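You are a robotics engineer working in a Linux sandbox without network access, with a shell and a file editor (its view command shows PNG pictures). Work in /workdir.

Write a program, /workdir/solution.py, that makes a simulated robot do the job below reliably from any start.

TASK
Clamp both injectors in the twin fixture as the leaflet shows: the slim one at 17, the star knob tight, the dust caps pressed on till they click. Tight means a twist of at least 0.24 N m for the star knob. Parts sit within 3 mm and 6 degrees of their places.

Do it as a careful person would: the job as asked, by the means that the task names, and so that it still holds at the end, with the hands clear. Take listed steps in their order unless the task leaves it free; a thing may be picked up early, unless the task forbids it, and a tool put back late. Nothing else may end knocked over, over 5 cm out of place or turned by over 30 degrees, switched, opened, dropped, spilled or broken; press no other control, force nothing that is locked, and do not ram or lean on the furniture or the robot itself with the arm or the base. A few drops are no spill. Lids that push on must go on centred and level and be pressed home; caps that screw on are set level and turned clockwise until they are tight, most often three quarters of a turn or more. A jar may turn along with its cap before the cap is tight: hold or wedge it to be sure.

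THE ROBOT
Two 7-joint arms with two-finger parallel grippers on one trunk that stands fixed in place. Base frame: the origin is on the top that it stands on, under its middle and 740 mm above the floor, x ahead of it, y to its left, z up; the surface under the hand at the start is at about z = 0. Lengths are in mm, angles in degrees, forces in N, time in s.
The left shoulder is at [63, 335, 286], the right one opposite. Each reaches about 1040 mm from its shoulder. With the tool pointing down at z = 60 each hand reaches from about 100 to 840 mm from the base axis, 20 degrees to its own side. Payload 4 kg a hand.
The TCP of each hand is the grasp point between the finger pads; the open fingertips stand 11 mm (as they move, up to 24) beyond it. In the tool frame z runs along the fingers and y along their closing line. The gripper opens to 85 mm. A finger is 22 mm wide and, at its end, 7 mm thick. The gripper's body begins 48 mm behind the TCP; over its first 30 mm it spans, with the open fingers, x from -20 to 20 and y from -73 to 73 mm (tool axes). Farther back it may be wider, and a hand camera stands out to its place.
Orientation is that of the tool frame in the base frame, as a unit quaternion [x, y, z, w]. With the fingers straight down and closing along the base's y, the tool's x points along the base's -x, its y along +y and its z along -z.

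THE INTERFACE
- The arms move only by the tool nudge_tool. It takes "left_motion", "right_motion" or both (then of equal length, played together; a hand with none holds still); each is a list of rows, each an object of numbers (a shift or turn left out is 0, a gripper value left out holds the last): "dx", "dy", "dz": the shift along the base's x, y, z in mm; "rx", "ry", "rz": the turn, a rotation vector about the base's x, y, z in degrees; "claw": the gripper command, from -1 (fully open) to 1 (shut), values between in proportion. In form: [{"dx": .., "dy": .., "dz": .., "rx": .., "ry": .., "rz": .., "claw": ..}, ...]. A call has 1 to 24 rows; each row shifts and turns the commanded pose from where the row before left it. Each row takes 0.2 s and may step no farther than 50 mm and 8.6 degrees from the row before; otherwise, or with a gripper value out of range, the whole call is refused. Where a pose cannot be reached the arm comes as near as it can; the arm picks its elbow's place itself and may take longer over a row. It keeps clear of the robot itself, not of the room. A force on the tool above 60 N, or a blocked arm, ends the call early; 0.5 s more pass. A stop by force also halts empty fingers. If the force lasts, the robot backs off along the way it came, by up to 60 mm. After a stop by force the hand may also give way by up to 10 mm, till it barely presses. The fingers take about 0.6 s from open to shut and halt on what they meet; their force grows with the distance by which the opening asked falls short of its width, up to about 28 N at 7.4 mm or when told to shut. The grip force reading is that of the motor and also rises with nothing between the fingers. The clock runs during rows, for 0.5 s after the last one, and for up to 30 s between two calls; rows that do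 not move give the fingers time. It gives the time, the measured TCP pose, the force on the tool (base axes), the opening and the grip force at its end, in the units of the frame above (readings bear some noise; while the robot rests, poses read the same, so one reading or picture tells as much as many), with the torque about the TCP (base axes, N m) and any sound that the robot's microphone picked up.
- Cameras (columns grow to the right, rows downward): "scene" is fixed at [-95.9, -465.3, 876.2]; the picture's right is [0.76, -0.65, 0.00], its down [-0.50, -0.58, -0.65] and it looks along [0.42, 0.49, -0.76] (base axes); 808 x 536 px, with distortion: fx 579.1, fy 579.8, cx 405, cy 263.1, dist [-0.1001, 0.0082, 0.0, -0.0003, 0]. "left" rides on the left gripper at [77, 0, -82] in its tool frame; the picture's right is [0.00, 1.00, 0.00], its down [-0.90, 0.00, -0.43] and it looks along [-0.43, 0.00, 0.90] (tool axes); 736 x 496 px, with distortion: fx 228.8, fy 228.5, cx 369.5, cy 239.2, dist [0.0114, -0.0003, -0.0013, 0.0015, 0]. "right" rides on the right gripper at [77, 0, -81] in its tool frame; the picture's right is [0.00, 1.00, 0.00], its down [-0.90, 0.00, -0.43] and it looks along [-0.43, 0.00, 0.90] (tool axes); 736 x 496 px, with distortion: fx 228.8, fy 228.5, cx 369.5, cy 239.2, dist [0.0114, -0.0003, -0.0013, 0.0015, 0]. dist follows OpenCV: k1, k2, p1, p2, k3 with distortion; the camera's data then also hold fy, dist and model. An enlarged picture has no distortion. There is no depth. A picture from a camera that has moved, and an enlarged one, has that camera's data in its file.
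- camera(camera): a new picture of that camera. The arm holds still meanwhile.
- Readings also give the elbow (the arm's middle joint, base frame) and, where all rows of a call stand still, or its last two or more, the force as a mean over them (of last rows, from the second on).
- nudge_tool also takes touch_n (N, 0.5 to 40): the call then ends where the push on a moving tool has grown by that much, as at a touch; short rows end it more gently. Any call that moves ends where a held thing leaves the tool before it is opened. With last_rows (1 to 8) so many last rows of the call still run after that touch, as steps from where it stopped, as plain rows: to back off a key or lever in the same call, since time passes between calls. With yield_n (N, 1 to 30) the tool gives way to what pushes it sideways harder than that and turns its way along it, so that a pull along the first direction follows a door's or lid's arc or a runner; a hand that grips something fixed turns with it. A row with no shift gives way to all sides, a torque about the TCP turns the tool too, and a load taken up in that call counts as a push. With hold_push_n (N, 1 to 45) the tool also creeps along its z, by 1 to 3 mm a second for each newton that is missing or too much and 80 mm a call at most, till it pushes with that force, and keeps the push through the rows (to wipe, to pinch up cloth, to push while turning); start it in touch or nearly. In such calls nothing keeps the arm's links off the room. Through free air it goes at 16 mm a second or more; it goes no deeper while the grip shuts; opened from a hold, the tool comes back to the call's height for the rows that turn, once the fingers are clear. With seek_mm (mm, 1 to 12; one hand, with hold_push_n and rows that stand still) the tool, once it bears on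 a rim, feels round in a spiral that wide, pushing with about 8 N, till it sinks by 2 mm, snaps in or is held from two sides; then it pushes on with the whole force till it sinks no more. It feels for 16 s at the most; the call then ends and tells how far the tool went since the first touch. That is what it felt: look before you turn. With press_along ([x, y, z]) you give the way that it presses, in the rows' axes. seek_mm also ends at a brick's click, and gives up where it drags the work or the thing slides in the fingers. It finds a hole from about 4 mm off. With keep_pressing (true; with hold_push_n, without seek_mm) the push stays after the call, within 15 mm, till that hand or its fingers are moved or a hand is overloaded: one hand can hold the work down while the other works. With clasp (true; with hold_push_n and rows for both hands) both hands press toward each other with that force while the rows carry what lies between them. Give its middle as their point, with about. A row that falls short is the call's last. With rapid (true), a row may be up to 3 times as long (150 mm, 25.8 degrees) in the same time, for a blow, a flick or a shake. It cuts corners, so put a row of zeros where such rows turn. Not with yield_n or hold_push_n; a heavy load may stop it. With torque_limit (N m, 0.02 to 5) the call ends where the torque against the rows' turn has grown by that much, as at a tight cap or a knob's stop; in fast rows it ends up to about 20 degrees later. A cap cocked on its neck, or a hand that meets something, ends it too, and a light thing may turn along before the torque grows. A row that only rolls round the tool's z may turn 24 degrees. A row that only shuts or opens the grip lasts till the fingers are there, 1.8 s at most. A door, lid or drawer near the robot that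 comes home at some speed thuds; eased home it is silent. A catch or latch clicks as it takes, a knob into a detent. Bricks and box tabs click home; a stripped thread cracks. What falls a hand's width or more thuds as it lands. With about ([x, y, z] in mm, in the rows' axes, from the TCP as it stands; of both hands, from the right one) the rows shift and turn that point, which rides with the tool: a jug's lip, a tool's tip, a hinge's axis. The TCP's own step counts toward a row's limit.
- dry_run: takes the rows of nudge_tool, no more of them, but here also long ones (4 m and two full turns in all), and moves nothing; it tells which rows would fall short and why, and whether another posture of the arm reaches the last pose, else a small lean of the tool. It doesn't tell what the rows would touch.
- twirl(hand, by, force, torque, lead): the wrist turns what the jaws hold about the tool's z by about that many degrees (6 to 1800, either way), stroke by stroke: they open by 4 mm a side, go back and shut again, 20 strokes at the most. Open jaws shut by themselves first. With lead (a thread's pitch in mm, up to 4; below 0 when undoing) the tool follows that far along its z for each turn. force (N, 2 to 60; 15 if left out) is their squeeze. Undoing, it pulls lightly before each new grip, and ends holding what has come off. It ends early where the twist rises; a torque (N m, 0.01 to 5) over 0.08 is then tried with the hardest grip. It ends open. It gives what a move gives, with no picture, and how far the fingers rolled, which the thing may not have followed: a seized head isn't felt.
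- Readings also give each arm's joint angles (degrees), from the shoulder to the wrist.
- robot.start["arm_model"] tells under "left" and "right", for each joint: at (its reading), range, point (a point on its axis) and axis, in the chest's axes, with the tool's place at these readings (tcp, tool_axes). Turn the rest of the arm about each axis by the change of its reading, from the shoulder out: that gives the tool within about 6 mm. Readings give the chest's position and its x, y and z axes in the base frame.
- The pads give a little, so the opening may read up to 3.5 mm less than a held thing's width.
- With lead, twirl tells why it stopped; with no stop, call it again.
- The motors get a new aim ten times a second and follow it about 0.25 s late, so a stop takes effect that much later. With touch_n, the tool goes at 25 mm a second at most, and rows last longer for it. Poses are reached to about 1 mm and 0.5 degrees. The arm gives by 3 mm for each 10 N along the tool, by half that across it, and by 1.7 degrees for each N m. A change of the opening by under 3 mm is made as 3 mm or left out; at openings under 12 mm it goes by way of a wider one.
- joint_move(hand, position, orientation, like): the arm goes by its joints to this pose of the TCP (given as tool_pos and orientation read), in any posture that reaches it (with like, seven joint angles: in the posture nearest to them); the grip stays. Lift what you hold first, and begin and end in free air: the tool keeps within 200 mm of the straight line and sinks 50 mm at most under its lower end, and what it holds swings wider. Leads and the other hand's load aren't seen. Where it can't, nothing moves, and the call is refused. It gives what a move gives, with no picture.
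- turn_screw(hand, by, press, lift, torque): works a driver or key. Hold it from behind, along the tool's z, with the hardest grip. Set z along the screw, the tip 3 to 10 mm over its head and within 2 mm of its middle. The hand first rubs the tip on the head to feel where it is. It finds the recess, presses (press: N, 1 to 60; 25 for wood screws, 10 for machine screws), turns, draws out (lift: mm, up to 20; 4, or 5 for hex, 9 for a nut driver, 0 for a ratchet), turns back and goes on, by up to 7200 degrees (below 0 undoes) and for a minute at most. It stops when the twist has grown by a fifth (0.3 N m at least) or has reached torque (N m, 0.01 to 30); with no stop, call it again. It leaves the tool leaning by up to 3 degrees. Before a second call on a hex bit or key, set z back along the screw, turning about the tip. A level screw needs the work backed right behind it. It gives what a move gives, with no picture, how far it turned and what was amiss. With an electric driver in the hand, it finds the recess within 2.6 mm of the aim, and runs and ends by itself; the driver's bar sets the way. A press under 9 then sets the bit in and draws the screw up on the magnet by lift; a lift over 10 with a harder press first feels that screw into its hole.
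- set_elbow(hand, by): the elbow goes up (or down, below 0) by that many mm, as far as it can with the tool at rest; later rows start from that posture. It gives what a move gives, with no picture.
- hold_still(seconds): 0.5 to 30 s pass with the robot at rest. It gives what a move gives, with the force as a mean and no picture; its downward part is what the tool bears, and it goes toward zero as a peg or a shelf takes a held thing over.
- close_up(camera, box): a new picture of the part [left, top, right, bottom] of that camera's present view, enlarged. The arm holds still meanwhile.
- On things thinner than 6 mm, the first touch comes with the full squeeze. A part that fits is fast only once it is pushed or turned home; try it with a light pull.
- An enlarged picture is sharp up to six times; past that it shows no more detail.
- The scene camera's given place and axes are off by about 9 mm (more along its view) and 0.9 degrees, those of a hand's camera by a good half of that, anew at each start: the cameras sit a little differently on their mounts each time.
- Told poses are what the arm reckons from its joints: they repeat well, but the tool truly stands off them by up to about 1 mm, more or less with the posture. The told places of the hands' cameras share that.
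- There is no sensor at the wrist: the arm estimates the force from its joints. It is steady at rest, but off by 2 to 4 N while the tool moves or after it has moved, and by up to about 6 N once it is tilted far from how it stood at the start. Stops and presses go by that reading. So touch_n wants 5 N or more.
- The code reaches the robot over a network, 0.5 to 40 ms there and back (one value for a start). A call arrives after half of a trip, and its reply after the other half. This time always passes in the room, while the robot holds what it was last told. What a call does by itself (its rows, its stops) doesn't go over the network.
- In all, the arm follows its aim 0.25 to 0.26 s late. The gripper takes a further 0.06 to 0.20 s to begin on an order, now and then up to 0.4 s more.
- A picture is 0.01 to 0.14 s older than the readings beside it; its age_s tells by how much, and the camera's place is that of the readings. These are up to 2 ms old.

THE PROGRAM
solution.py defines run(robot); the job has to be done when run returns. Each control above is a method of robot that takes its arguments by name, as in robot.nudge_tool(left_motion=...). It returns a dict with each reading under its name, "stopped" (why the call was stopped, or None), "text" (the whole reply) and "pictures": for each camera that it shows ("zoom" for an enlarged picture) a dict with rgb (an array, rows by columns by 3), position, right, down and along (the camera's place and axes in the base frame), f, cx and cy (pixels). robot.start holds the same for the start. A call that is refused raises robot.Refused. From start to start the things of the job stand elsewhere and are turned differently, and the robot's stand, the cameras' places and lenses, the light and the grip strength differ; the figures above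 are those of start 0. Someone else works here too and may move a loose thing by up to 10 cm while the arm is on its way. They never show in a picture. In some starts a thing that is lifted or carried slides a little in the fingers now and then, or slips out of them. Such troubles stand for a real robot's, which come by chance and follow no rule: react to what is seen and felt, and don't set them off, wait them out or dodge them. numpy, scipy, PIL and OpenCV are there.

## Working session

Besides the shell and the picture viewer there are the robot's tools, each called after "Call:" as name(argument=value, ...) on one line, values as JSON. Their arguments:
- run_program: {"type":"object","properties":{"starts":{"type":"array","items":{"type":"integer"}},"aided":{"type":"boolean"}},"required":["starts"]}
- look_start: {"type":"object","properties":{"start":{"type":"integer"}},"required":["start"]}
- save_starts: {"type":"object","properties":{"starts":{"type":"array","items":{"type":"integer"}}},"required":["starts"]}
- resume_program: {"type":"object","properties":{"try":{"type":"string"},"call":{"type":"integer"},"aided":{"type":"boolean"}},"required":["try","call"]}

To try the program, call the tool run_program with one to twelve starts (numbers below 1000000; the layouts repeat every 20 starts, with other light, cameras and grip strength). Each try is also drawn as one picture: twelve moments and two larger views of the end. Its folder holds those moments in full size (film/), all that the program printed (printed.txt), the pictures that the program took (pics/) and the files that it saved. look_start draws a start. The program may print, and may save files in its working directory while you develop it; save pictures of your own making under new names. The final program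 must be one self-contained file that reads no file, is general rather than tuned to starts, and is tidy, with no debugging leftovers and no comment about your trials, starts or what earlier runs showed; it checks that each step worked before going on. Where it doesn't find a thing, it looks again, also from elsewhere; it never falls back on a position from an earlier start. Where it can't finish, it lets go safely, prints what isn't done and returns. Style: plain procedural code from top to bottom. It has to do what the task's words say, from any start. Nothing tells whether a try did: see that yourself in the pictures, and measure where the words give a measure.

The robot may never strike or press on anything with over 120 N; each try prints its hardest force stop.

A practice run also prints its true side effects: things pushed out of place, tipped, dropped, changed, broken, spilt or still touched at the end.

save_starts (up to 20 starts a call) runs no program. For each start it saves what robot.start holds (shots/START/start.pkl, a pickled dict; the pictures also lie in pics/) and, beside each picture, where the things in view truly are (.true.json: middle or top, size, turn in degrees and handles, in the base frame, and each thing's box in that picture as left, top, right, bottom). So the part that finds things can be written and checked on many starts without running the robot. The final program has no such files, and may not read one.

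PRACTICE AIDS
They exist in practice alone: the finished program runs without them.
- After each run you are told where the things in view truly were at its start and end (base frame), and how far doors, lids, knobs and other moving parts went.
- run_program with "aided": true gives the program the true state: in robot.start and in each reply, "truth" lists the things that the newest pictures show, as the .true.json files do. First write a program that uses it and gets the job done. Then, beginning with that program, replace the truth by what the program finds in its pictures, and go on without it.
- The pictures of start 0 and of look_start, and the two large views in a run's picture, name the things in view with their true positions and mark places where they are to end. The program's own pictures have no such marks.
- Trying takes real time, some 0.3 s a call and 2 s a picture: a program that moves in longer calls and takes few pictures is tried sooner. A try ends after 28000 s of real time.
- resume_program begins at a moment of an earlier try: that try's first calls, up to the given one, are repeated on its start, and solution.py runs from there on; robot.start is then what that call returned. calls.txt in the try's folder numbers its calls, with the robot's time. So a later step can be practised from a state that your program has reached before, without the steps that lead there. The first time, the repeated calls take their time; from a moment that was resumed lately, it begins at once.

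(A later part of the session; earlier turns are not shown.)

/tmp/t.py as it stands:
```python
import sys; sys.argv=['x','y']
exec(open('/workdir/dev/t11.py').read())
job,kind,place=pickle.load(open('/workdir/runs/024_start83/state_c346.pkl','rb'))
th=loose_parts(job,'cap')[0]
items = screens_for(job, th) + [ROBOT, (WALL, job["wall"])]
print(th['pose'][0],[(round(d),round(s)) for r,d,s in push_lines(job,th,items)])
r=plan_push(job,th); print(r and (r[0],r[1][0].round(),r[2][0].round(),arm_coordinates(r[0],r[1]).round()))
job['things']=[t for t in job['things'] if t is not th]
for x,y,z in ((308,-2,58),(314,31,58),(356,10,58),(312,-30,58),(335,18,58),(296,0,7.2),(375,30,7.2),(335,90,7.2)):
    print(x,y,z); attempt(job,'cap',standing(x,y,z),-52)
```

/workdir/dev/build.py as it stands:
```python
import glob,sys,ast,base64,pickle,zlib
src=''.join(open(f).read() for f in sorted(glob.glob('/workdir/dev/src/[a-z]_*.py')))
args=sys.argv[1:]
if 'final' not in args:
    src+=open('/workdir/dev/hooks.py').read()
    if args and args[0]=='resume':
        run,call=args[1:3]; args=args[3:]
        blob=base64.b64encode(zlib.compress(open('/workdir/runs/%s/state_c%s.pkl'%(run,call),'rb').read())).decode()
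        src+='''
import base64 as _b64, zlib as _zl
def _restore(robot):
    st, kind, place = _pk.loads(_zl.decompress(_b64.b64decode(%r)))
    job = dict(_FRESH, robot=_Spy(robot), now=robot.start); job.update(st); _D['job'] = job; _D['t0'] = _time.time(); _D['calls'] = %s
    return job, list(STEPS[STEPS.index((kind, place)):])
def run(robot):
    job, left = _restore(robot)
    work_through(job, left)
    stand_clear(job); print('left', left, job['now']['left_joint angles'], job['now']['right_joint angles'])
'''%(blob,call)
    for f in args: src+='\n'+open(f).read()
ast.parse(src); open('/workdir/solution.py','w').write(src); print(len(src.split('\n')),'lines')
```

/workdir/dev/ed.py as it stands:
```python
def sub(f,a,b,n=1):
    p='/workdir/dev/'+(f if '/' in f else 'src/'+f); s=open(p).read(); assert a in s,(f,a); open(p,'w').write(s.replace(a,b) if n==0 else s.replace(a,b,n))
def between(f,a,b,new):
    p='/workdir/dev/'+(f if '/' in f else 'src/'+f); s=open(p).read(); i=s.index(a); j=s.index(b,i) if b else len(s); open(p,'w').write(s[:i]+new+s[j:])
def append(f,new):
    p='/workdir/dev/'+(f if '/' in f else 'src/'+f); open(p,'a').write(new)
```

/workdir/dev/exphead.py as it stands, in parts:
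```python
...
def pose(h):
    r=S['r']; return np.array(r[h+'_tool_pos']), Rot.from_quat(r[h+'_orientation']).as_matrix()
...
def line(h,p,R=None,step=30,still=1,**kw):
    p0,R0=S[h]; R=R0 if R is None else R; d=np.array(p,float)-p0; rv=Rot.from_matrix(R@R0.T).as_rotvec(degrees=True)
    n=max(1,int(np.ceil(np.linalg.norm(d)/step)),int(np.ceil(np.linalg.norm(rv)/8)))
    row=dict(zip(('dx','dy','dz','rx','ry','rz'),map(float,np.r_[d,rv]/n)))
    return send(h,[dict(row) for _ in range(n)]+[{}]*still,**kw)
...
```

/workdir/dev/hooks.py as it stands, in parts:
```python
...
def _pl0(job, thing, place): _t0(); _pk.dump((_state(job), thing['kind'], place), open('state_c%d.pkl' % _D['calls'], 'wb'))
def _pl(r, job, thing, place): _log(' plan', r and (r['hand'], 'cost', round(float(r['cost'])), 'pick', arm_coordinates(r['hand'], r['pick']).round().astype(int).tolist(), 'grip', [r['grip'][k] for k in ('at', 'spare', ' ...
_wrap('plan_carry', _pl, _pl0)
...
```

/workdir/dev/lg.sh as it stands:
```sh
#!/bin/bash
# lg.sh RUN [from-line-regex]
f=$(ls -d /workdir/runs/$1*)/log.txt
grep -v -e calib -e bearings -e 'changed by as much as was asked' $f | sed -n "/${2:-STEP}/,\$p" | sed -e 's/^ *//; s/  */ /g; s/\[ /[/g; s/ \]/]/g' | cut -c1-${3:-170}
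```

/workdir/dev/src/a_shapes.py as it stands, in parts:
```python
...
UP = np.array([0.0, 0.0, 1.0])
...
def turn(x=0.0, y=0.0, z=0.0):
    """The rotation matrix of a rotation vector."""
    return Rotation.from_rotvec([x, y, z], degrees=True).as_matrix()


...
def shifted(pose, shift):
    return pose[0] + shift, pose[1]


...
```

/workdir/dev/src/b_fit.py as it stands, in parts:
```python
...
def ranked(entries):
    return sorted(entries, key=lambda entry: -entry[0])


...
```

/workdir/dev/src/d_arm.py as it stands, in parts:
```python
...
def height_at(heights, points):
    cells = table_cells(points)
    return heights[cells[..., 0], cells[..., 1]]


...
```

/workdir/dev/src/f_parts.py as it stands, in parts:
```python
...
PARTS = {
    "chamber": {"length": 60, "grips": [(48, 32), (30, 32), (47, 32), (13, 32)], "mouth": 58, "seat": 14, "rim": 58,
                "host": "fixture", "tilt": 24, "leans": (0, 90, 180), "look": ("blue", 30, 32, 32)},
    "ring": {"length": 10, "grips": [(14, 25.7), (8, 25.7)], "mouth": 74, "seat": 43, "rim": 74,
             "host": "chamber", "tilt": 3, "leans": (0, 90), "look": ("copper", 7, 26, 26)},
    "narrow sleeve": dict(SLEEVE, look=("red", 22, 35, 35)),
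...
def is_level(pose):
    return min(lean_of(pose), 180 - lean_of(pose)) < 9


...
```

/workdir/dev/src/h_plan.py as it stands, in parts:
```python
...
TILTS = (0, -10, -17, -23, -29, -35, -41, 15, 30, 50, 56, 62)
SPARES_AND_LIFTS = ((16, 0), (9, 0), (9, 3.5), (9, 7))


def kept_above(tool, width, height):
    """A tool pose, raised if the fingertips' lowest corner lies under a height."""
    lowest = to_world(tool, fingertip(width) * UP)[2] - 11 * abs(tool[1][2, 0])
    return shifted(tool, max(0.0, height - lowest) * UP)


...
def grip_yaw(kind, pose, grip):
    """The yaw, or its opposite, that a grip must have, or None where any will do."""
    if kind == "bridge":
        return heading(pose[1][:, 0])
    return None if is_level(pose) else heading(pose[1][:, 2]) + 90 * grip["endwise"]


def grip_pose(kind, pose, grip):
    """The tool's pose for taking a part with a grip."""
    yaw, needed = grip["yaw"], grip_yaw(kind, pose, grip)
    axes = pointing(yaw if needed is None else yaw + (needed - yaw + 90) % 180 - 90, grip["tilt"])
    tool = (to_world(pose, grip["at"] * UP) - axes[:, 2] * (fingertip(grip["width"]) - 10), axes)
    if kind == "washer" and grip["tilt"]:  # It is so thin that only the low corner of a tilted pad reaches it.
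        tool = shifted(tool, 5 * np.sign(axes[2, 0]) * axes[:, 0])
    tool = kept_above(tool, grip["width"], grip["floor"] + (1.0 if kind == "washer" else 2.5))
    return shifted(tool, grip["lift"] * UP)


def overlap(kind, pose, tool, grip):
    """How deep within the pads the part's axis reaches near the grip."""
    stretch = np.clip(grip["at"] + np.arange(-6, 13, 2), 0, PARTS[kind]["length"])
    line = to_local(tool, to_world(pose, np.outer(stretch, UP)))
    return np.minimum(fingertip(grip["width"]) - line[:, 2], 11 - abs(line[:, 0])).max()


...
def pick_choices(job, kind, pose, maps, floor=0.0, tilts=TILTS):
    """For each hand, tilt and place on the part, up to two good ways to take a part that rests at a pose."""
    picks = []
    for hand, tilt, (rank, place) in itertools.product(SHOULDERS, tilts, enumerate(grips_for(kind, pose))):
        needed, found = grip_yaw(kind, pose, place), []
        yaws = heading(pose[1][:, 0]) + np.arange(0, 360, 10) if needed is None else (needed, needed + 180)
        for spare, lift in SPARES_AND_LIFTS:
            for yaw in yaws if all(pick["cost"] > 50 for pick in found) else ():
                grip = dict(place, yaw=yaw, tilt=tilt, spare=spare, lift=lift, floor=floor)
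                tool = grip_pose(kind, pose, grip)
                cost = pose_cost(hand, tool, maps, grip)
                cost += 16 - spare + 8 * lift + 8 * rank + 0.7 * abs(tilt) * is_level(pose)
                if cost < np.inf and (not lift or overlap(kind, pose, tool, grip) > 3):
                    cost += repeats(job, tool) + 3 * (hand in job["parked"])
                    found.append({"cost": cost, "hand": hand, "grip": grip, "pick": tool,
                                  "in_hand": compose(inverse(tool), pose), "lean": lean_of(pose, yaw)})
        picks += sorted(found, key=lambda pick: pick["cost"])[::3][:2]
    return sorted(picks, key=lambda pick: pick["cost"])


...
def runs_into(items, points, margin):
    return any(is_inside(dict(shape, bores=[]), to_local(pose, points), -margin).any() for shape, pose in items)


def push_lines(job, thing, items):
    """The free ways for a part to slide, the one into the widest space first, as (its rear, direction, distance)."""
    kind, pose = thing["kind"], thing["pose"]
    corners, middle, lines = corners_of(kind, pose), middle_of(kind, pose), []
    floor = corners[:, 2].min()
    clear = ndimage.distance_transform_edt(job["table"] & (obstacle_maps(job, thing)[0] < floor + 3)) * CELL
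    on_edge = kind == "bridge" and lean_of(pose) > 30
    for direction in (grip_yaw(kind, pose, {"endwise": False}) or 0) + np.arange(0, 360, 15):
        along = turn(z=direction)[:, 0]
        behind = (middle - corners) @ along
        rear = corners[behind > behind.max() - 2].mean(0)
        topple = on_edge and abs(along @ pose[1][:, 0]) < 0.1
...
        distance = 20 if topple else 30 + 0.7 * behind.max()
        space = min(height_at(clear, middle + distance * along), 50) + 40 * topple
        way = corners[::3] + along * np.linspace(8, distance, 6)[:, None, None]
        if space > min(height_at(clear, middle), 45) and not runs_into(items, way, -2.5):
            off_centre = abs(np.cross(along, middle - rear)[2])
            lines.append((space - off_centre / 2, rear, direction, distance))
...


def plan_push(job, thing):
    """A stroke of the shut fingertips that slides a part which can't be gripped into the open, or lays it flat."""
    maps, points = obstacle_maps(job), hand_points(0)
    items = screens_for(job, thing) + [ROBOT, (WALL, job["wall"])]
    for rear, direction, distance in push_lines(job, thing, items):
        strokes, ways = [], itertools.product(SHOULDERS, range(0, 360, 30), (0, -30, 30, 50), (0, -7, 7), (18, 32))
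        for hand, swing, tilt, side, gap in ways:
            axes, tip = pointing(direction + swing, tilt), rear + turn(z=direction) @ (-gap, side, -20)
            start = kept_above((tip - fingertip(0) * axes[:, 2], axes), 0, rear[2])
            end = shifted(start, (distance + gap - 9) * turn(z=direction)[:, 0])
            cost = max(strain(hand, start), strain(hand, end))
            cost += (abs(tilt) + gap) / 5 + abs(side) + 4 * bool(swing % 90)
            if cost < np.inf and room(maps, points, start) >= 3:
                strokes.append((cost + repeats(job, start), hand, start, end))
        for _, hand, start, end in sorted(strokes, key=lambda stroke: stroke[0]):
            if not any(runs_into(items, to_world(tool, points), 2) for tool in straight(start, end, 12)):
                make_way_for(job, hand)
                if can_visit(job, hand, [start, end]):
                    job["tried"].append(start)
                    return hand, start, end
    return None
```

```bash
cd /workdir; cat > /tmp/e3.py <<'E'
exec(open('/workdir/dev/ed.py').read())
sub('h_plan.py','''SPARES_AND_LIFTS = ((16, 0), (9, 0), (9, 3.5), (9, 7))
''','''# Ever tighter ways to grip: the opening to spare, and how far the pads sit above and beside their best place.
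SQUEEZES = ((16, 0, 0), (9, 0, 0), (9, 3.5, 0), (9, 0, 6), (9, 0, -6), (9, 7, 0))
''')
sub('h_plan.py','''    tool = kept_above(tool, grip["width"], grip["floor"] + (1.0 if kind == "washer" else 2.5))
    return shifted(tool, grip["lift"] * UP)
''','''    tool = kept_above(tool, grip["width"], grip["floor"] + (1.0 if kind == "washer" else 2.5))
    return shifted(tool, grip["lift"] * UP + grip["aside"] * np.cross(axes[:, 1], UP))
''')
sub('h_plan.py','''        for spare, lift in SPARES_AND_LIFTS:
''','''        for spare, lift, aside in SQUEEZES:
''')
sub('h_plan.py','spare=spare, lift=lift, floor=floor)','spare=spare, lift=lift, aside=aside, floor=floor)')
sub('h_plan.py','''                cost += 16 - spare + 8 * lift + 8 * rank + 0.7 * abs(tilt) * is_level(pose)
                if cost < np.inf and (not lift or overlap(kind, pose, tool, grip) > 3):
''','''                cost += 16 - spare + 8 * lift + 6 * abs(aside) + 8 * rank + 0.7 * abs(tilt) * is_level(pose)
                if cost < np.inf and (lift == aside == 0 or overlap(kind, pose, tool, grip) > 3):
''')
between('h_plan.py','''    for direction in (grip_yaw(kind, pose''','''def plan_push''','''    directions = (grip_yaw(kind, pose, {"endwise": False}) or 0) + np.arange(0, 360, 15)
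    for direction, farther in itertools.product(directions, (0, 40, 80)):
        along = turn(z=direction)[:, 0]
        behind = (middle - corners) @ along
        rear = corners[behind > behind.max() - 2].mean(0)
        topple = on_edge and abs(along @ pose[1][:, 0]) < 0.1
        rear[2] = floor + (19 if topple else min(3, PARTS[kind]["length"] / 3))
        distance = farther + (20 if topple else 30 + 0.7 * behind.max())
        space = min(height_at(clear, middle + distance * along), 50) + 40 * topple
        way = corners[::3] + along * np.arange(8, distance, 8)[:, None, None]
        if space > min(height_at(clear, middle), 45) and not runs_into(items, way, -2.5):
            off_centre = abs(np.cross(along, middle - rear)[2])
            lines.append((space - off_centre / 2 - farther / 2, rear, direction, distance))
    return [line[1:] for line in ranked(lines)]


''')
sub('h_plan.py','SQUEEZES','GRIP_STYLES',0)
E
python3 /tmp/e3.py; python3 dev/build.py; sed -i "s/('at', 'spare', 'lift', 'endwise')/('at', 'spare', 'lift', 'aside', 'endwise')/" dev/hooks.py; python3 /tmp/t.py
```

```text
2049 lines
[308.22  -1.86  57.61] [(180, 37), (165, 37), (195, 37), (150, 37), (210, 37), (135, 37), (225, 37), (180, 77), (135, 77), (225, 77), (165, 77), (195, 77), (240, 37), (150, 77), (210, 77), (120, 77), (120, 37), (240, 77), (255, 37), (105, 37), (345, 77), (15, 77), (105, 77), (0, 77), (255, 77), (0, 117), (180, 117), (135, 117), (225, 117), (90, 117), (165, 117), (195, 117), (345, 117), (15, 117), (105, 117), (255, 117), (120, 117), (240, 117), (330, 117), (30, 117), (150, 117), (210, 117), (270, 117), (330, 77), (30, 77), (90, 77), (270, 77)]
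('right', array([289., -43.,  87.]), array([289.,  97.,  87.]), array([297.,  75.,  87., 105.,  30.,   0.]))
308 -2 58
   ('right', 87, {'at': 14, 'width': 19, 'endwise': False, 'yaw': 180, 'tilt': 15, 'spare': 9, 'lift': 0, 'aside': 6, 'floor': 58}, 'end', array([299.,  43., 169., 186.,  15.,   0.]), None) 2.1s
314 31 58
   None 1.9s
   push None 7.6s
356 10 58
   None 1.9s
   push None 10.1s
312 -30 58
   None 2.0s
   push ('left', array([293.,  11.,  87.]), array([293., -89.,  87.]), array([328., -76.,  87.,  76., -30.,   0.])) 3.6s
335 18 58
   None 1.9s
   push None 9.1s
296 0 7.2
   ('right', 127, {'at': 14, 'width': 19, 'endwise': False, 'yaw': 0, 'tilt': -17, 'spare': 9, 'lift': 0, 'aside': -6, 'floor': 7}, 'end', array([325.,  32., 169.,  58., -17.,   0.]), None) 1.9s
375 30 7.2
   ('right', 89, {'at': 14, 'width': 19, 'endwise': False, 'yaw': 180, 'tilt': -17, 'spare': 9, 'lift': 0, 'aside': -6, 'floor': 7}, 'end', array([325.,  32., 169.,  58., -17.,   0.]), None) 1.9s
335 90 7.2
   ('right', 89, {'at': 14, 'width': 19, 'endwise': False, 'yaw': 270, 'tilt': -17, 'spare': 9, 'lift': 0, 'aside': -6, 'floor': 7}, 'end', array([325.,  32., 169.,  58., -17.,   0.]), None) 1.9s
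```

```bash
cd /workdir; python3 dev/build.py resume 024_start83 324; grep -n -E '^ *(32[2-6])\b' runs/024_start83/calls.txt | cut -c1-120
```

```text
2059 lines
322:322 715.6 s dry_run
323:323 718.3 s nudge_tool
324:324 718.3 s close_up
325:325 726.3 s nudge_tool
326:326 727.0 s nudge_tool
```

Call:
resume_program(try="024_start83", call=324, aided=true)

```text
start 83: the program ran to its end; ended at 804 s after 50 calls; force stops 0; side effects: none; picture: runs/025_start83/film.png
truly, at the start (base frame, mm): spray chamber middle [314.0, 163.0, 30.0], turned 78.0 degrees; nozzle seat ring middle [418.0, 316.0, 5.0], turned -123.0 degrees; narrow clamping sleeve middle [105.0, 68.0, 16.0], turned 164.0 degrees; slim injector middle [310.0, 329.0, 64.0], turned -120.0 degrees; spray chamber middle [205.0, 27.0, 30.0], turned -73.0 degrees; nozzle seat ring middle [376.0, 419.0, 5.0], turned 52.0 degrees; wide clamping sleeve middle [421.0, -132.0, 16.0], turned -19.0 degrees; thick injector middle [276.0, 270.0, 64.0], turned -120.0 degrees; clamp bridge middle [463.0, -258.0, 18.0], turned -96.0 degrees; clamp washer middle [386.0, -203.0, 14.0], turned -69.0 degrees; inlet dust cap middle [174.0, -431.0, 8.0], turned 52.0 degrees; inlet dust cap middle [204.0, -263.0, 8.0], turned -116.0 degrees; star knob middle [336.0, -324.0, 15.0], turned -172.0 degrees; injector fixture leaflet middle [600.0, 79.0, 133.0], turned -82.0 degrees; injector rack middle [292.0, 299.0, 26.0], turned -120.0 degrees; washer perch middle [386.0, -203.0, 6.0], turned -69.0 degrees
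truly, at the end (base frame, mm): spray chamber middle [335.0, 47.0, 44.0], turned -12.0 degrees; nozzle seat ring middle [336.0, -57.0, 48.0], turned -87.0 degrees; narrow clamping sleeve middle [335.0, 48.0, 70.0], turned -127.0 degrees; slim injector middle [335.0, 48.0, 95.0], turned 130.0 degrees; spray chamber middle [335.0, -57.0, 44.0], turned -1.0 degrees; nozzle seat ring middle [335.0, 47.0, 48.0], turned 37.0 degrees; wide clamping sleeve middle [336.0, -57.0, 70.0], turned -89.0 degrees; thick injector middle [336.0, -57.0, 95.0], turned -90.0 degrees; clamp bridge middle [335.0, -5.0, 128.0], turned 90.0 degrees; clamp washer middle [335.0, -5.0, 135.0], turned -11.0 degrees; inlet dust cap middle [336.0, -57.0, 149.0], turned 2.0 degrees; inlet dust cap middle [335.0, 48.0, 149.0], turned -160.0 degrees; star knob middle [335.0, -5.0, 152.0], turned -152.0 degrees; spacer collar middle [275.0, -605.0, 5.0], turned -90.0 degrees; square-bore drive hub middle [305.0, -725.0, 13.0], turned -78.0 degrees; thread guard cap middle [350.0, -600.0, 7.0], turned -90.0 degrees
left [] [-35.0, -1.1, 45.8, 99.4, 0.8, 81.3, 10.5] [-39.7, -0.8, 41.2, 99.2, 0.6, 81.4, 10.7]
```

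```bash
cd /workdir; python3 dev/build.py; cp -r dev/src dev/src_v4
```

```text
2049 lines
```

Call:
run_program(starts=[107,108,109,110,111,112,113,114,115,116,117,118])

```text
start 107: the program ran to its end; ended at 1147 s after 531 calls; force stops 3, the hardest at 60 N; side effects: none; picture: runs/026_start107/film.png
truly, at the start (base frame, mm): spray chamber middle [230.0, -12.0, 30.0], turned 10.0 degrees; nozzle seat ring middle [274.0, 394.0, 5.0], turned 37.0 degrees; narrow clamping sleeve middle [481.0, 133.0, 16.0], turned 12.0 degrees; slim injector middle [373.0, 393.0, 64.0], turned -92.0 degrees; spray chamber middle [393.0, 238.0, 30.0], turned 117.0 degrees; nozzle seat ring middle [169.0, 191.0, 5.0], turned -16.0 degrees; wide clamping sleeve middle [230.0, -102.0, 16.0], turned -79.0 degrees; thick injector middle [371.0, 326.0, 64.0], turned -92.0 degrees; clamp bridge middle [462.0, -161.0, 18.0], turned -73.0 degrees; clamp washer middle [468.0, 25.0, 14.0], turned -109.0 degrees; inlet dust cap middle [203.0, -206.0, 8.0], turned -150.0 degrees; inlet dust cap middle [345.0, -265.0, 8.0], turned -162.0 degrees; star knob middle [299.0, -195.0, 15.0], turned -50.0 degrees; clamp rest middle [462.0, -161.0, 7.0], turned -73.0 degrees; injector fixture leaflet middle [622.0, 77.0, 133.0], turned -91.0 degrees; injector rack middle [372.0, 358.0, 26.0], turned -92.0 degrees
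truly, at the end (base frame, mm): spray chamber middle [335.0, 147.0, 44.0], turned 137.0 degrees; nozzle seat ring middle [335.0, 43.0, 48.0], turned 116.0 degrees; narrow clamping sleeve middle [335.0, 146.0, 70.0], turned 71.0 degrees; slim injector middle [335.0, 146.0, 95.0], turned -90.0 degrees; spray chamber middle [335.0, 43.0, 44.0], turned -145.0 degrees; nozzle seat ring middle [335.0, 146.0, 48.0], turned 103.0 degrees; wide clamping sleeve middle [335.0, 43.0, 70.0], turned 10.0 degrees; thick injector middle [335.0, 43.0, 95.0], turned -89.0 degrees; clamp bridge middle [335.0, 95.0, 128.0], turned 91.0 degrees; clamp washer middle [335.0, 95.0, 135.0], turned -140.0 degrees; inlet dust cap middle [203.0, -206.0, 8.0], turned -150.0 degrees; inlet dust cap middle [345.0, -265.0, 8.0], turned -162.0 degrees; star knob middle [335.0, 95.0, 153.0], turned -96.0 degrees; square-bore drive hub middle [305.0, -625.0, 13.0], turned -78.0 degrees; spacer collar middle [275.0, -505.0, 5.0], turned -90.0 degrees; thread guard cap middle [350.0, -500.0, 7.0], turned -90.0 degrees
Not done: knob on the stud, cap at 17, cap at 21

start 108: the simulator could not run this start; take another

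start 109: the program did not end by itself; ended at 113 s after 59 calls; force stops 0; side effects: none; picture: runs/026_start109/film.png
truly, at the start (base frame, mm): spray chamber middle [163.0, -35.0, 30.0], turned 105.0 degrees; nozzle seat ring middle [436.0, 249.0, 5.0], turned -143.0 degrees; slim injector middle [325.0, 177.0, 64.0], turned -91.0 degrees; spray chamber middle [422.0, 17.0, 30.0], turned 142.0 degrees; nozzle seat ring middle [226.0, 129.0, 5.0], turned 131.0 degrees; wide clamping sleeve middle [79.0, -246.0, 16.0], turned -35.0 degrees; thick injector middle [323.0, 109.0, 64.0], turned -91.0 degrees; clamp bridge middle [398.0, -196.0, 18.0], turned -79.0 degrees; clamp washer middle [310.0, -251.0, 14.0], turned -90.0 degrees; inlet dust cap middle [156.0, -472.0, 8.0], turned -86.0 degrees; inlet dust cap middle [241.0, -403.0, 8.0], turned 8.0 degrees; star knob middle [296.0, -321.0, 15.0], turned 54.0 degrees; injector fixture leaflet middle [562.0, -104.0, 133.0], turned -90.0 degrees; clamp rest middle [398.0, -196.0, 7.0], turned -79.0 degrees; drive pin middle [375.0, -647.0, 26.0], turned -90.0 degrees; drive pin middle [375.0, -689.0, 26.0], turned -90.0 degrees
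truly, at the end (base frame, mm): spray chamber middle [163.0, -35.0, 30.0], turned 105.0 degrees; nozzle seat ring middle [436.0, 249.0, 5.0], turned -143.0 degrees; slim injector middle [325.0, 177.0, 64.0], turned -91.0 degrees; spray chamber middle [422.0, 17.0, 30.0], turned 142.0 degrees; nozzle seat ring middle [226.0, 129.0, 5.0], turned 131.0 degrees; wide clamping sleeve middle [79.0, -246.0, 16.0], turned -35.0 degrees; thick injector middle [323.0, 109.0, 64.0], turned -91.0 degrees; clamp bridge middle [398.0, -196.0, 18.0], turned -79.0 degrees; clamp washer middle [310.0, -251.0, 14.0], turned -90.0 degrees; inlet dust cap middle [241.0, -403.0, 8.0], turned 8.0 degrees; star knob middle [296.0, -321.0, 15.0], turned 54.0 degrees; clamp rest middle [398.0, -196.0, 7.0], turned -79.0 degrees; washer perch middle [310.0, -251.0, 6.0], turned -90.0 degrees; injector fixture leaflet middle [562.0, -104.0, 133.0], turned -90.0 degrees; injector rack middle [324.0, 142.0, 26.0], turned -91.0 degrees

start 110: the program ran to its end; ended at 832 s after 346 calls; force stops 0; side effects: none; picture: runs/026_start110/film.png
truly, at the start (base frame, mm): spray chamber middle [126.0, -95.0, 30.0], turned -83.0 degrees; nozzle seat ring middle [414.0, 81.0, 5.0], turned -178.0 degrees; narrow clamping sleeve middle [145.0, -39.0, 16.0], turned 161.0 degrees; slim injector middle [289.0, 278.0, 64.0], turned -64.0 degrees; spray chamber middle [355.0, 143.0, 30.0], turned -98.0 degrees; nozzle seat ring middle [262.0, 90.0, 5.0], turned 164.0 degrees; wide clamping sleeve middle [227.0, -94.0, 16.0], turned 48.0 degrees; thick injector middle [318.0, 217.0, 64.0], turned -64.0 degrees; clamp bridge middle [465.0, -291.0, 18.0], turned -109.0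 degrees; clamp washer middle [236.0, -205.0, 14.0], turned -61.0 degrees; inlet dust cap middle [308.0, -367.0, 8.0], turned 121.0 degrees; inlet dust cap middle [375.0, -344.0, 8.0], turned 100.0 degrees; star knob middle [319.0, -251.0, 15.0], turned -49.0 degrees; injector fixture leaflet middle [572.0, 41.0, 133.0], turned -89.0 degrees; injector rack middle [304.0, 246.0, 26.0], turned -64.0 degrees; washer perch middle [236.0, -205.0, 6.0], turned -61.0 degrees
truly, at the end (base frame, mm): spray chamber middle [335.0, -57.0, 44.0], turned -164.0 degrees; nozzle seat ring middle [335.0, -57.0, 48.0], turned -81.0 degrees; narrow clamping sleeve middle [335.0, 47.0, 70.0], turned 150.0 degrees; slim injector middle [335.0, 46.0, 95.0], turned -129.0 degrees; spray chamber middle [335.0, 47.0, 44.0], turned -79.0 degrees; nozzle seat ring middle [335.0, 47.0, 48.0], turned -77.0 degrees; wide clamping sleeve middle [335.0, -56.0, 70.0], turned -12.0 degrees; thick injector middle [335.0, -57.0, 95.0], turned -90.0 degrees; clamp bridge middle [335.0, -5.0, 128.0], turned 90.0 degrees; clamp washer middle [335.0, -5.0, 135.0], turned -25.0 degrees; inlet dust cap middle [335.0, 46.0, 149.0], turned -180.0 degrees; inlet dust cap middle [335.0, -57.0, 149.0], turned 129.0 degrees; star knob middle [335.0, -5.0, 152.0], turned -52.0 degrees; spacer collar middle [275.0, -605.0, 5.0], turned -90.0 degrees; square-bore drive hub middle [305.0, -725.0, 13.0], turned -78.0 degrees; thread guard cap middle [350.0, -600.0, 7.0], turned -90.0 degrees
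Both injectors are clamped, the knob is tight and both caps have clicked.

start 111: the program ran to its end; ended at 859 s after 351 calls; force stops 0; side effects: none; picture: runs/026_start111/film.png
truly, at the start (base frame, mm): spray chamber middle [480.0, 317.0, 30.0], turned -67.0 degrees; nozzle seat ring middle [394.0, 617.0, 5.0], turned 38.0 degrees; narrow clamping sleeve middle [145.0, -10.0, 16.0], turned 174.0 degrees; slim injector middle [403.0, 477.0, 64.0], turned -87.0 degrees; spray chamber middle [158.0, 291.0, 30.0], turned -169.0 degrees; nozzle seat ring middle [549.0, 466.0, 5.0], turned 39.0 degrees; wide clamping sleeve middle [484.0, 104.0, 16.0], turned 162.0 degrees; thick injector middle [407.0, 410.0, 64.0], turned -87.0 degrees; clamp bridge middle [449.0, -102.0, 18.0], turned -91.0 degrees; clamp washer middle [442.0, 27.0, 14.0], turned -95.0 degrees; inlet dust cap middle [193.0, -198.0, 8.0], turned 49.0 degrees; inlet dust cap middle [208.0, -158.0, 8.0], turned 6.0 degrees; star knob middle [199.0, -17.0, 15.0], turned 6.0 degrees; washer perch middle [442.0, 27.0, 6.0], turned -95.0 degrees; injector fixture leaflet middle [629.0, 195.0, 133.0], turned -90.0 degrees; clamp rest middle [449.0, -102.0, 7.0], turned -91.0 degrees
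truly, at the end (base frame, mm): spray chamber middle [335.0, 247.0, 44.0], turned -37.0 degrees; nozzle seat ring middle [335.0, 143.0, 48.0], turned 30.0 degrees; narrow clamping sleeve middle [335.0, 247.0, 70.0], turned 104.0 degrees; slim injector middle [335.0, 246.0, 95.0], turned 80.0 degrees; spray chamber middle [335.0, 143.0, 44.0], turned 158.0 degrees; nozzle seat ring middle [335.0, 247.0, 48.0], turned 52.0 degrees; wide clamping sleeve middle [335.0, 143.0, 70.0], turned 1.0 degrees; thick injector middle [336.0, 143.0, 95.0], turned -150.0 degrees; clamp bridge middle [335.0, 195.0, 128.0], turned -90.0 degrees; clamp washer middle [335.0, 195.0, 135.0], turned -179.0 degrees; inlet dust cap middle [335.0, 246.0, 149.0], turned 73.0 degrees; inlet dust cap middle [336.0, 143.0, 149.0], turned 96.0 degrees; star knob middle [335.0, 195.0, 152.0], turned 29.0 degrees; square-bore drive hub middle [305.0, -525.0, 13.0], turned -78.0 degrees; spacer collar middle [275.0, -405.0, 5.0], turned -90.0 degrees
Both injectors are clamped, the knob is tight and both caps have clicked.

start 112: the program ran to its end; ended at 843 s after 353 calls; force stops 0; side effects: none; picture: runs/026_start112/film.png
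truly, at the start (base frame, mm): spray chamber middle [315.0, 184.0, 30.0], turned -144.0 degrees; nozzle seat ring middle [283.0, 343.0, 5.0], turned -11.0 degrees; narrow clamping sleeve middle [403.0, 27.0, 16.0], turned 35.0 degrees; slim injector middle [399.0, 286.0, 64.0], turned -88.0 degrees; spray chamber middle [115.0, 131.0, 30.0], turned 47.0 degrees; nozzle seat ring middle [198.0, 37.0, 5.0], turned -157.0 degrees; wide clamping sleeve middle [194.0, -329.0, 16.0], turned -52.0 degrees; thick injector middle [401.0, 218.0, 64.0], turned -88.0 degrees; clamp bridge middle [469.0, -300.0, 18.0], turned -83.0 degrees; clamp washer middle [377.0, -154.0, 14.0], turned -88.0 degrees; inlet dust cap middle [219.0, -400.0, 8.0], turned -27.0 degrees; inlet dust cap middle [282.0, -444.0, 8.0], turned -61.0 degrees; star knob middle [190.0, -217.0, 15.0], turned -72.0 degrees; washer perch middle [377.0, -154.0, 6.0], turned -88.0 degrees; clamp rest middle [469.0, -300.0, 7.0], turned -83.0 degrees; injector fixture leaflet middle [591.0, 73.0, 133.0], turned -82.0 degrees
truly, at the end (base frame, mm): spray chamber middle [335.0, 47.0, 44.0], turned -85.0 degrees; nozzle seat ring middle [335.0, 47.0, 48.0], turned -8.0 degrees; narrow clamping sleeve middle [335.0, 47.0, 70.0], turned -37.0 degrees; slim injector middle [335.0, 46.0, 95.0], turned -121.0 degrees; spray chamber middle [335.0, -57.0, 44.0], turned -45.0 degrees; nozzle seat ring middle [336.0, -57.0, 48.0], turned -38.0 degrees; wide clamping sleeve middle [336.0, -57.0, 70.0], turned -142.0 degrees; thick injector middle [336.0, -57.0, 95.0], turned -89.0 degrees; clamp bridge middle [335.0, -5.0, 128.0], turned 91.0 degrees; clamp washer middle [335.0, -5.0, 135.0], turned -90.0 degrees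; inlet dust cap middle [336.0, -57.0, 149.0], turned -98.0 degrees; inlet dust cap middle [335.0, 47.0, 149.0], turned 19.0 degrees; star knob middle [335.0, -5.0, 152.0], turned -39.0 degrees; spacer collar middle [275.0, -605.0, 5.0], turned -90.0 degrees; square-bore drive hub middle [305.0, -725.0, 13.0], turned -78.0 degrees; thread guard cap middle [350.0, -600.0, 7.0], turned -90.0 degrees
Both injectors are clamped, the knob is tight and both caps have clicked.

start 113: the program ran to its end; ended at 909 s after 364 calls; force stops 0; side effects: none; picture: runs/026_start113/film.png
truly, at the start (base frame, mm): spray chamber middle [460.0, 103.0, 30.0], turned -118.0 degrees; nozzle seat ring middle [199.0, 257.0, 5.0], turned 1.0 degrees; narrow clamping sleeve middle [321.0, 291.0, 16.0], turned -176.0 degrees; slim injector middle [444.0, 367.0, 64.0], turned -76.0 degrees; spray chamber middle [466.0, 172.0, 30.0], turned 55.0 degrees; nozzle seat ring middle [221.0, 406.0, 5.0], turned -62.0 degrees; wide clamping sleeve middle [213.0, 69.0, 16.0], turned 103.0 degrees; thick injector middle [460.0, 301.0, 64.0], turned -76.0 degrees; clamp bridge middle [429.0, -141.0, 18.0], turned -85.0 degrees; clamp washer middle [325.0, -30.0, 14.0], turned -60.0 degrees; inlet dust cap middle [148.0, -189.0, 8.0], turned 53.0 degrees; inlet dust cap middle [251.0, -159.0, 8.0], turned -160.0 degrees; star knob middle [222.0, -25.0, 15.0], turned -92.0 degrees; injector rack middle [452.0, 333.0, 26.0], turned -76.0 degrees; washer perch middle [325.0, -30.0, 6.0], turned -60.0 degrees; clamp rest middle [429.0, -141.0, 7.0], turned -85.0 degrees
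truly, at the end (base frame, mm): spray chamber middle [335.0, 197.0, 44.0], turned -43.0 degrees; nozzle seat ring middle [336.0, 197.0, 48.0], turned 120.0 degrees; narrow clamping sleeve middle [336.0, 197.0, 70.0], turned -147.0 degrees; slim injector middle [336.0, 197.0, 95.0], turned -90.0 degrees; spray chamber middle [335.0, 93.0, 44.0], turned 107.0 degrees; nozzle seat ring middle [335.0, 93.0, 48.0], turned 24.0 degrees; wide clamping sleeve middle [336.0, 93.0, 70.0], turned -163.0 degrees; thick injector middle [336.0, 93.0, 95.0], turned -90.0 degrees; clamp bridge middle [335.0, 145.0, 128.0], turned -90.0 degrees; clamp washer middle [335.0, 145.0, 135.0], turned 7.0 degrees; inlet dust cap middle [336.0, 93.0, 149.0], turned 143.0 degrees; inlet dust cap middle [336.0, 197.0, 149.0], turned -70.0 degrees; star knob middle [335.0, 145.0, 152.0], turned -69.0 degrees; square-bore drive hub middle [305.0, -575.0, 13.0], turned -78.0 degrees; spacer collar middle [275.0, -455.0, 5.0], turned -90.0 degrees
Both injectors are clamped, the knob is tight and both caps have clicked.

start 114: the program ran to its end; ended at 938 s after 374 calls; force stops 0; side effects: none; picture: runs/026_start114/film.png
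truly, at the start (base frame, mm): spray chamber middle [289.0, 474.0, 30.0], turned 7.0 degrees; nozzle seat ring middle [279.0, 284.0, 5.0], turned -164.0 degrees; narrow clamping sleeve middle [185.0, 11.0, 16.0], turned 39.0 degrees; slim injector middle [346.0, 318.0, 64.0], turned -61.0 degrees; spray chamber middle [473.0, 70.0, 30.0], turned -67.0 degrees; nozzle seat ring middle [452.0, 123.0, 5.0], turned -175.0 degrees; wide clamping sleeve middle [159.0, -164.0, 16.0], turned 141.0 degrees; thick injector middle [380.0, 259.0, 64.0], turned -61.0 degrees; clamp bridge middle [474.0, -139.0, 18.0], turned -88.0 degrees; clamp washer middle [260.0, -128.0, 14.0], turned -110.0 degrees; inlet dust cap middle [232.0, -343.0, 8.0], turned 37.0 degrees; inlet dust cap middle [385.0, -280.0, 8.0], turned -42.0 degrees; star knob middle [361.0, -211.0, 15.0], turned 145.0 degrees; washer perch middle [260.0, -128.0, 6.0], turned -110.0 degrees; clamp rest middle [474.0, -139.0, 7.0], turned -88.0 degrees; injector fixture leaflet middle [629.0, 45.0, 133.0], turned -90.0 degrees
truly, at the end (base frame, mm): spray chamber middle [335.0, -7.0, 44.0], turned -18.0 degrees; nozzle seat ring middle [335.0, 96.0, 48.0], turned -42.0 degrees; narrow clamping sleeve middle [335.0, 96.0, 70.0], turned 30.0 degrees; slim injector middle [335.0, 96.0, 95.0], turned -106.0 degrees; spray chamber middle [335.0, 97.0, 44.0], turned -8.0 degrees; nozzle seat ring middle [335.0, -7.0, 48.0], turned 125.0 degrees; wide clamping sleeve middle [335.0, -7.0, 70.0], turned -148.0 degrees; thick injector middle [335.0, -7.0, 95.0], turned -90.0 degrees; clamp bridge middle [335.0, 45.0, 128.0], turned -90.0 degrees; clamp washer middle [335.0, 45.0, 135.0], turned -167.0 degrees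; inlet dust cap middle [335.0, -7.0, 149.0], turned -42.0 degrees; inlet dust cap middle [335.0, 96.0, 149.0], turned 138.0 degrees; star knob middle [335.0, 45.0, 152.0], turned -173.0 degrees; spacer collar middle [275.0, -555.0, 5.0], turned -90.0 degrees; square-bore drive hub middle [305.0, -675.0, 13.0], turned -78.0 degrees; thread guard cap middle [350.0, -550.0, 7.0], turned -90.0 degrees
Both injectors are clamped, the knob is tight and both caps have clicked.

start 115: the program ran to its end; ended at 986 s after 392 calls; force stops 0; side effects: none; picture: runs/026_start115/film.png
truly, at the start (base frame, mm): spray chamber middle [357.0, -30.0, 30.0], turned -65.0 degrees; nozzle seat ring middle [211.0, 256.0, 5.0], turned 30.0 degrees; narrow clamping sleeve middle [137.0, 158.0, 16.0], turned 14.0 degrees; slim injector middle [323.0, 265.0, 64.0], turned -65.0 degrees; spray chamber middle [187.0, 517.0, 30.0], turned -39.0 degrees; nozzle seat ring middle [175.0, 383.0, 5.0], turned -54.0 degrees; wide clamping sleeve middle [182.0, -371.0, 16.0], turned 8.0 degrees; thick injector middle [352.0, 203.0, 64.0], turned -65.0 degrees; clamp bridge middle [380.0, -187.0, 18.0], turned -86.0 degrees; clamp washer middle [132.0, -21.0, 14.0], turned -88.0 degrees; inlet dust cap middle [160.0, -166.0, 8.0], turned 154.0 degrees; inlet dust cap middle [114.0, -106.0, 8.0], turned 132.0 degrees; star knob middle [211.0, -213.0, 15.0], turned -66.0 degrees; injector fixture leaflet middle [520.0, 167.0, 133.0], turned -88.0 degrees; injector rack middle [338.0, 233.0, 26.0], turned -65.0 degrees; clamp rest middle [380.0, -187.0, 7.0], turned -86.0 degrees
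truly, at the end (base frame, mm): spray chamber middle [235.0, 147.0, 44.0], turned 93.0 degrees; nozzle seat ring middle [235.0, 147.0, 48.0], turned -50.0 degrees; narrow clamping sleeve middle [235.0, 147.0, 70.0], turned 145.0 degrees; slim injector middle [235.0, 147.0, 95.0], turned -18.0 degrees; spray chamber middle [235.0, 43.0, 44.0], turned -69.0 degrees; nozzle seat ring middle [235.0, 43.0, 48.0], turned 179.0 degrees; wide clamping sleeve middle [236.0, 43.0, 70.0], turned -42.0 degrees; thick injector middle [236.0, 43.0, 95.0], turned -88.0 degrees; clamp bridge middle [235.0, 95.0, 128.0], turned -90.0 degrees; clamp washer middle [235.0, 95.0, 135.0], turned -173.0 degrees; inlet dust cap middle [236.0, 43.0, 149.0], turned -137.0 degrees; inlet dust cap middle [235.0, 147.0, 149.0], turned -139.0 degrees; star knob middle [235.0, 95.0, 152.0], turned -32.0 degrees; square-bore drive hub middle [205.0, -625.0, 13.0], turned -78.0 degrees; spacer collar middle [175.0, -505.0, 5.0], turned -90.0 degrees; drive pin middle [325.0, -623.0, 26.0], turned -90.0 degrees
Both injectors are clamped, the knob is tight and both caps have clicked.

start 116: the simulator could not run this start; take another

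start 117: the program ran to its end; ended at 908 s after 361 calls; force stops 0; side effects: none; picture: runs/026_start117/film.png
truly, at the start (base frame, mm): spray chamber middle [371.0, 244.0, 30.0], turned 94.0 degrees; nozzle seat ring middle [222.0, 325.0, 5.0], turned 9.0 degrees; narrow clamping sleeve middle [183.0, -140.0, 16.0], turned 143.0 degrees; slim injector middle [478.0, 314.0, 64.0], turned -113.0 degrees; spray chamber middle [205.0, 39.0, 30.0], turned 30.0 degrees; nozzle seat ring middle [321.0, 418.0, 5.0], turned -15.0 degrees; wide clamping sleeve middle [323.0, -306.0, 16.0], turned 73.0 degrees; thick injector middle [451.0, 252.0, 64.0], turned -113.0 degrees; clamp bridge middle [437.0, -35.0, 18.0], turned -82.0 degrees; clamp washer middle [250.0, -69.0, 14.0], turned -113.0 degrees; inlet dust cap middle [248.0, -178.0, 8.0], turned -7.0 degrees; inlet dust cap middle [453.0, -178.0, 8.0], turned -27.0 degrees; star knob middle [389.0, -157.0, 15.0], turned -38.0 degrees; clamp rest middle [437.0, -35.0, 7.0], turned -82.0 degrees; washer perch middle [250.0, -69.0, 6.0], turned -113.0 degrees; injector fixture leaflet middle [629.0, 95.0, 133.0], turned -90.0 degrees
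truly, at the end (base frame, mm): spray chamber middle [335.0, 43.0, 44.0], turned 141.0 degrees; nozzle seat ring middle [335.0, 147.0, 48.0], turned 115.0 degrees; narrow clamping sleeve middle [335.0, 147.0, 70.0], turned -126.0 degrees; slim injector middle [336.0, 146.0, 95.0], turned -92.0 degrees; spray chamber middle [335.0, 147.0, 44.0], turned 163.0 degrees; nozzle seat ring middle [335.0, 44.0, 48.0], turned 24.0 degrees; wide clamping sleeve middle [335.0, 43.0, 70.0], turned 92.0 degrees; thick injector middle [335.0, 43.0, 95.0], turned -92.0 degrees; clamp bridge middle [336.0, 95.0, 128.0], turned -90.0 degrees; clamp washer middle [335.0, 95.0, 135.0], turned -140.0 degrees; inlet dust cap middle [335.0, 43.0, 149.0], turned 81.0 degrees; inlet dust cap middle [336.0, 146.0, 149.0], turned 12.0 degrees; star knob middle [335.0, 95.0, 152.0], turned -22.0 degrees; square-bore drive hub middle [305.0, -625.0, 13.0], turned -78.0 degrees; spacer collar middle [275.0, -505.0, 5.0], turned -90.0 degrees; thread guard cap middle [350.0, -500.0, 7.0], turned -90.0 degrees
Both injectors are clamped, the knob is tight and both caps have clicked.

start 118: the simulator could not run this start; take another
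```

```bash
cd /workdir; ls runs | grep 026; ls runs/026_start109 | head -40; cat runs/026_start109/printed.txt | tail -20; tail -5 runs/026_start109/calls.txt; tail -5 runs/026_start109/log.txt | cut -c1-300; nproc; free -g
```

```text
026_start107
026_start108
026_start109
026_start110
026_start111
026_start112
026_start113
026_start114
026_start115
026_start116
026_start117
026_start118
calls.txt
film
film.png
log.txt
pics
printed.txt
solution.py
v001.pkl
v002.pkl
v003.pkl
v004.pkl
v005.pkl
v006.pkl
v007.pkl
v008.pkl
v009.pkl
v010.pkl
v011.pkl
v012.pkl
v013.pkl
v014.pkl
v015.pkl
v016.pkl
v017.pkl
v018.pkl
v019.pkl
v020.pkl
v021.pkl
55 106.6 s close_up
56 109.8 s nudge_tool
57 109.8 s close_up
58 113.0 s nudge_tool
59 113.0 s close_up
  60.8 c31 calib left [6, 7, 8, 9, 10, 11] bias [-0.32  0.65 -0.19] err [ 2.28  3.22 16.2   0.05  0.16 -0.17] -0.0005 (array([284.88, -54.92,  -0.8 ]), np.float64(90.06), [0.85, 0.82, 0.87, 0.9, 0.81, 0.84], [array([0.09, 0.06]), array([-0.1, -0.4]), array([-0.02, -0.15]), array([-0.03,  0.04]), arr
  72.1 c34 posture left 0 True [-42.0, -1.0, 38.0, 99.0, 1.0, 81.0, 11.0]
 113.0 c59 calib right [16, 17, 18, 19, 20, 21] bias [-0.28  0.55  0.44] err [-1.86  0.87  4.5  -0.75  0.24  0.46] 0.0047 (array([284.38, -54.88,  -0.23]), np.float64(89.24), [0.75, 0.8, 0.82, 0.78, 0.82, 0.75], [array([-0.46, -0.27]), array([-0.  ,  0.07]), array([ 0.12, -0.07]), array([-0.15, -0.0
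2
               total        used        free      shared  buff/cache   available
Mem:               3           0           2           0           1           3
Swap:              0           0           0
```

```bash
cd /workdir; bash dev/lg.sh 026_start107 'STEP knob' 330 | grep -v dry_run | head -50
```

```text
614.7 c313 STEP knob 0.0 real 1066
614.7 c314 plan ('right', 'cost', 17, 'pick', [275, 30, 36, 59, 0, 0], 'grip', [23, 16, 0, 0, False], 'end', [507, 57, 173, 63, 0, 0], None) cpu 0.5
620.7 c317 standing v71 knob True (0.81, 0) [299.1 -194.55 -0.37] lean 0.0 T- pick_up
625.3 c320 standing v72 knob True (0.79, 0) [299.17 -194.03 -0.37] lean 0.0 T- pick_up
631.6 c325 pick True w 34.4 41.0 [38, 26, 10, 138, -16, 17, -105]
635.1 c327 held v73 True (0.41, 162) slid [0.14 0.67 -0.33] rot [0.03 -0.18 -1.26] T- w 34.4
635.1 c327 target (0.66, 172) [-0.06 0.19]
638.3 c329 push {'touch_n': 7.0} True foot 153.5 xy [-0.31 0.18] F [-0.3, -2.1, -1.0] w 34.4
641.1 c331 push {'touch_n': 7.0} False foot 146.2 xy [-0.81 -0.22] F [-0.7, -0.4, -0.5] w 34.4
641.1 c332 <twirl fit_part ['fingers rolled: 720.0', 'strokes: 5']
700.6 c333 <twirl fit_part ['fingers rolled: 720.0', 'strokes: 6']
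763.6 c334 <twirl fit_part ['fingers rolled: 450.0', 'strokes: 6', 'stopped: the grip shut on nothing']
825.9 c335 <twirl fit_part ['fingers rolled: 0.0', 'strokes: 0', 'stopped: the jaws are shut, and hold nothing']
828.2 c336 <twirl fit_part ['fingers rolled: 0.0', 'strokes: 0', 'stopped: the jaws are shut, and hold nothing']
830.4 c337 <twirl fit_part ['fingers rolled: 0.0', 'strokes: 0', 'stopped: the jaws are shut, and hold nothing']
835.5 c340 seated v74 True (0.77, 161) [-0.55 0.06 0.99] 0.4 T-
835.5 c340 LOSE knob [335. 95. 137.] do_step
842.0 c344 standing v75 knob True (0.67, 0) [335.14 95.7 145.95] lean 2.3 T- find_in_place
842.0 c344 look_again knob 1 (array([335., 96., 146.]), 2.3, None)
842.0 c345 plan ('right', 'cost', 20, 'pick', [508, 57, 182, 59, 0, 0], 'grip', [23, 16, 0, 0, False], 'end', [504, 56, 173, 64, -1, 0], None) cpu 0.6
850.0 c348 standing v76 knob True (0.66, 0) [336.86 90.82 145.3] lean 1.3 T- pick_up
854.8 c351 standing v77 knob True (0.5, 0) [339.09 89.94 145.08] lean 1.6 T- pick_up
859.1 c354 pick True w 34.4 40.0 [97, 62, 92, 87, -62, 93, -72]
859.1 c355 <nudge_tool travel ['stopped in row 4 (right hand): the held thing left the tool; the commanded pose is now the measured one']
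860.5 c355 TRAVEL FAILED right [335.62 95.24 216.32] [343.3 92.1 242.3] [96.7, 57.0, 95.4, 82.3, -58.8, 97.3, -73.4]
860.5 c355 LOSE knob [344. 92. 221.] fit_part
868.3 c360 standing v78 knob True (0.68, 0) [334.95 95.05 145.68] lean 3.3 T- find_in_place
868.3 c360 look_again knob 1 (array([335., 95., 146.]), 3.3, None)
868.3 c361 plan ('right', 'cost', 20, 'pick', [508, 57, 182, 93, 0, 0], 'grip', [23, 16, 0, 0, False], 'end', [506, 57, 173, 213, 0, 0], None) cpu 0.6
875.2 c364 standing v79 knob True (0.59, 0) [338.64 92.35 144.62] lean 1.7 T- pick_up
880.1 c367 standing v80 knob True (0.55, 0) [339.69 92.62 142.92] lean 0.9 T- pick_up
887.2 c372 pick True w 34.7 40.7 [96, 58, 86, 87, -58, 88, -41]
887.2 c373 <nudge_tool travel ['stopped in row 4 (right hand): the held thing left the tool; the commanded pose is now the measured one']
888.5 c373 TRAVEL FAILED right [334.78 95.31 216.58] [339.5 93.1 232.] [96.2, 54.2, 88.7, 82.0, -54.6, 93.4, -42.5]
888.5 c373 LOSE knob [339. 93. 210.] fit_part
895.4 c378 standing v81 knob True (0.71, 0) [335.2 95.18 145.02] lean 2.8 T- find_in_place
895.4 c378 look_again knob 1 (array([335., 95., 145.]), 2.8, None)
895.4 c379 plan ('right', 'cost', 20, 'pick', [508, 57, 181, 304, 0, 0], 'grip', [23, 16, 0, 0, False], 'end', [503, 56, 173, 64, -1, 0], None) cpu 0.7
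903.1 c382 standing v82 knob True (0.61, 0) [331. 94.69 144.37] lean 2.4 T- pick_up
908.0 c385 standing v83 knob True (0.58, 0) [330.52 95.24 142.74] lean 0.5 T- pick_up
915.0 c390 pick True w 34.4 40.5 [81, 37, 38, 86, -23, 66, 144]
915.0 c391 <nudge_tool travel ['stopped in row 14 (right hand): the held thing left the tool; the commanded pose is now the measured one']
918.4 c391 TRAVEL FAILED right [335.09 94.92 216.45] [335.5 96.3 238.8] [87.7, 35.7, 53.8, 82.3, -30.1, 75.2, 93.7]
918.4 c391 LOSE knob [336. 97. 217.] fit_part
924.8 c396 standing v84 knob True (0.61, 0) [335.11 95.45 145.11] lean 2.0 T- find_in_place
924.8 c396 look_again knob 1 (array([335., 95., 145.]), 2.0, None)
924.8 c397 plan ('right', 'cost', 20, 'pick', [507, 57, 181, 119, 0, 0], 'grip', [23, 16, 0, 0, False], 'end', [500, 57, 173, 183, 1, 0], None) cpu 0.7
931.0 c400 standing v85 knob True (0.66, 0) [339.71 94.35 144.44] lean 1.3 T- pick_up
935.9 c403 standing v86 knob True (0.48, 0) [341.33 95.84 143.63] lean 2.5 T- pick_up
942.5 c408 pick True w 34.4 40.6 [96, 55, 81, 86, -54, 85, -18]
```

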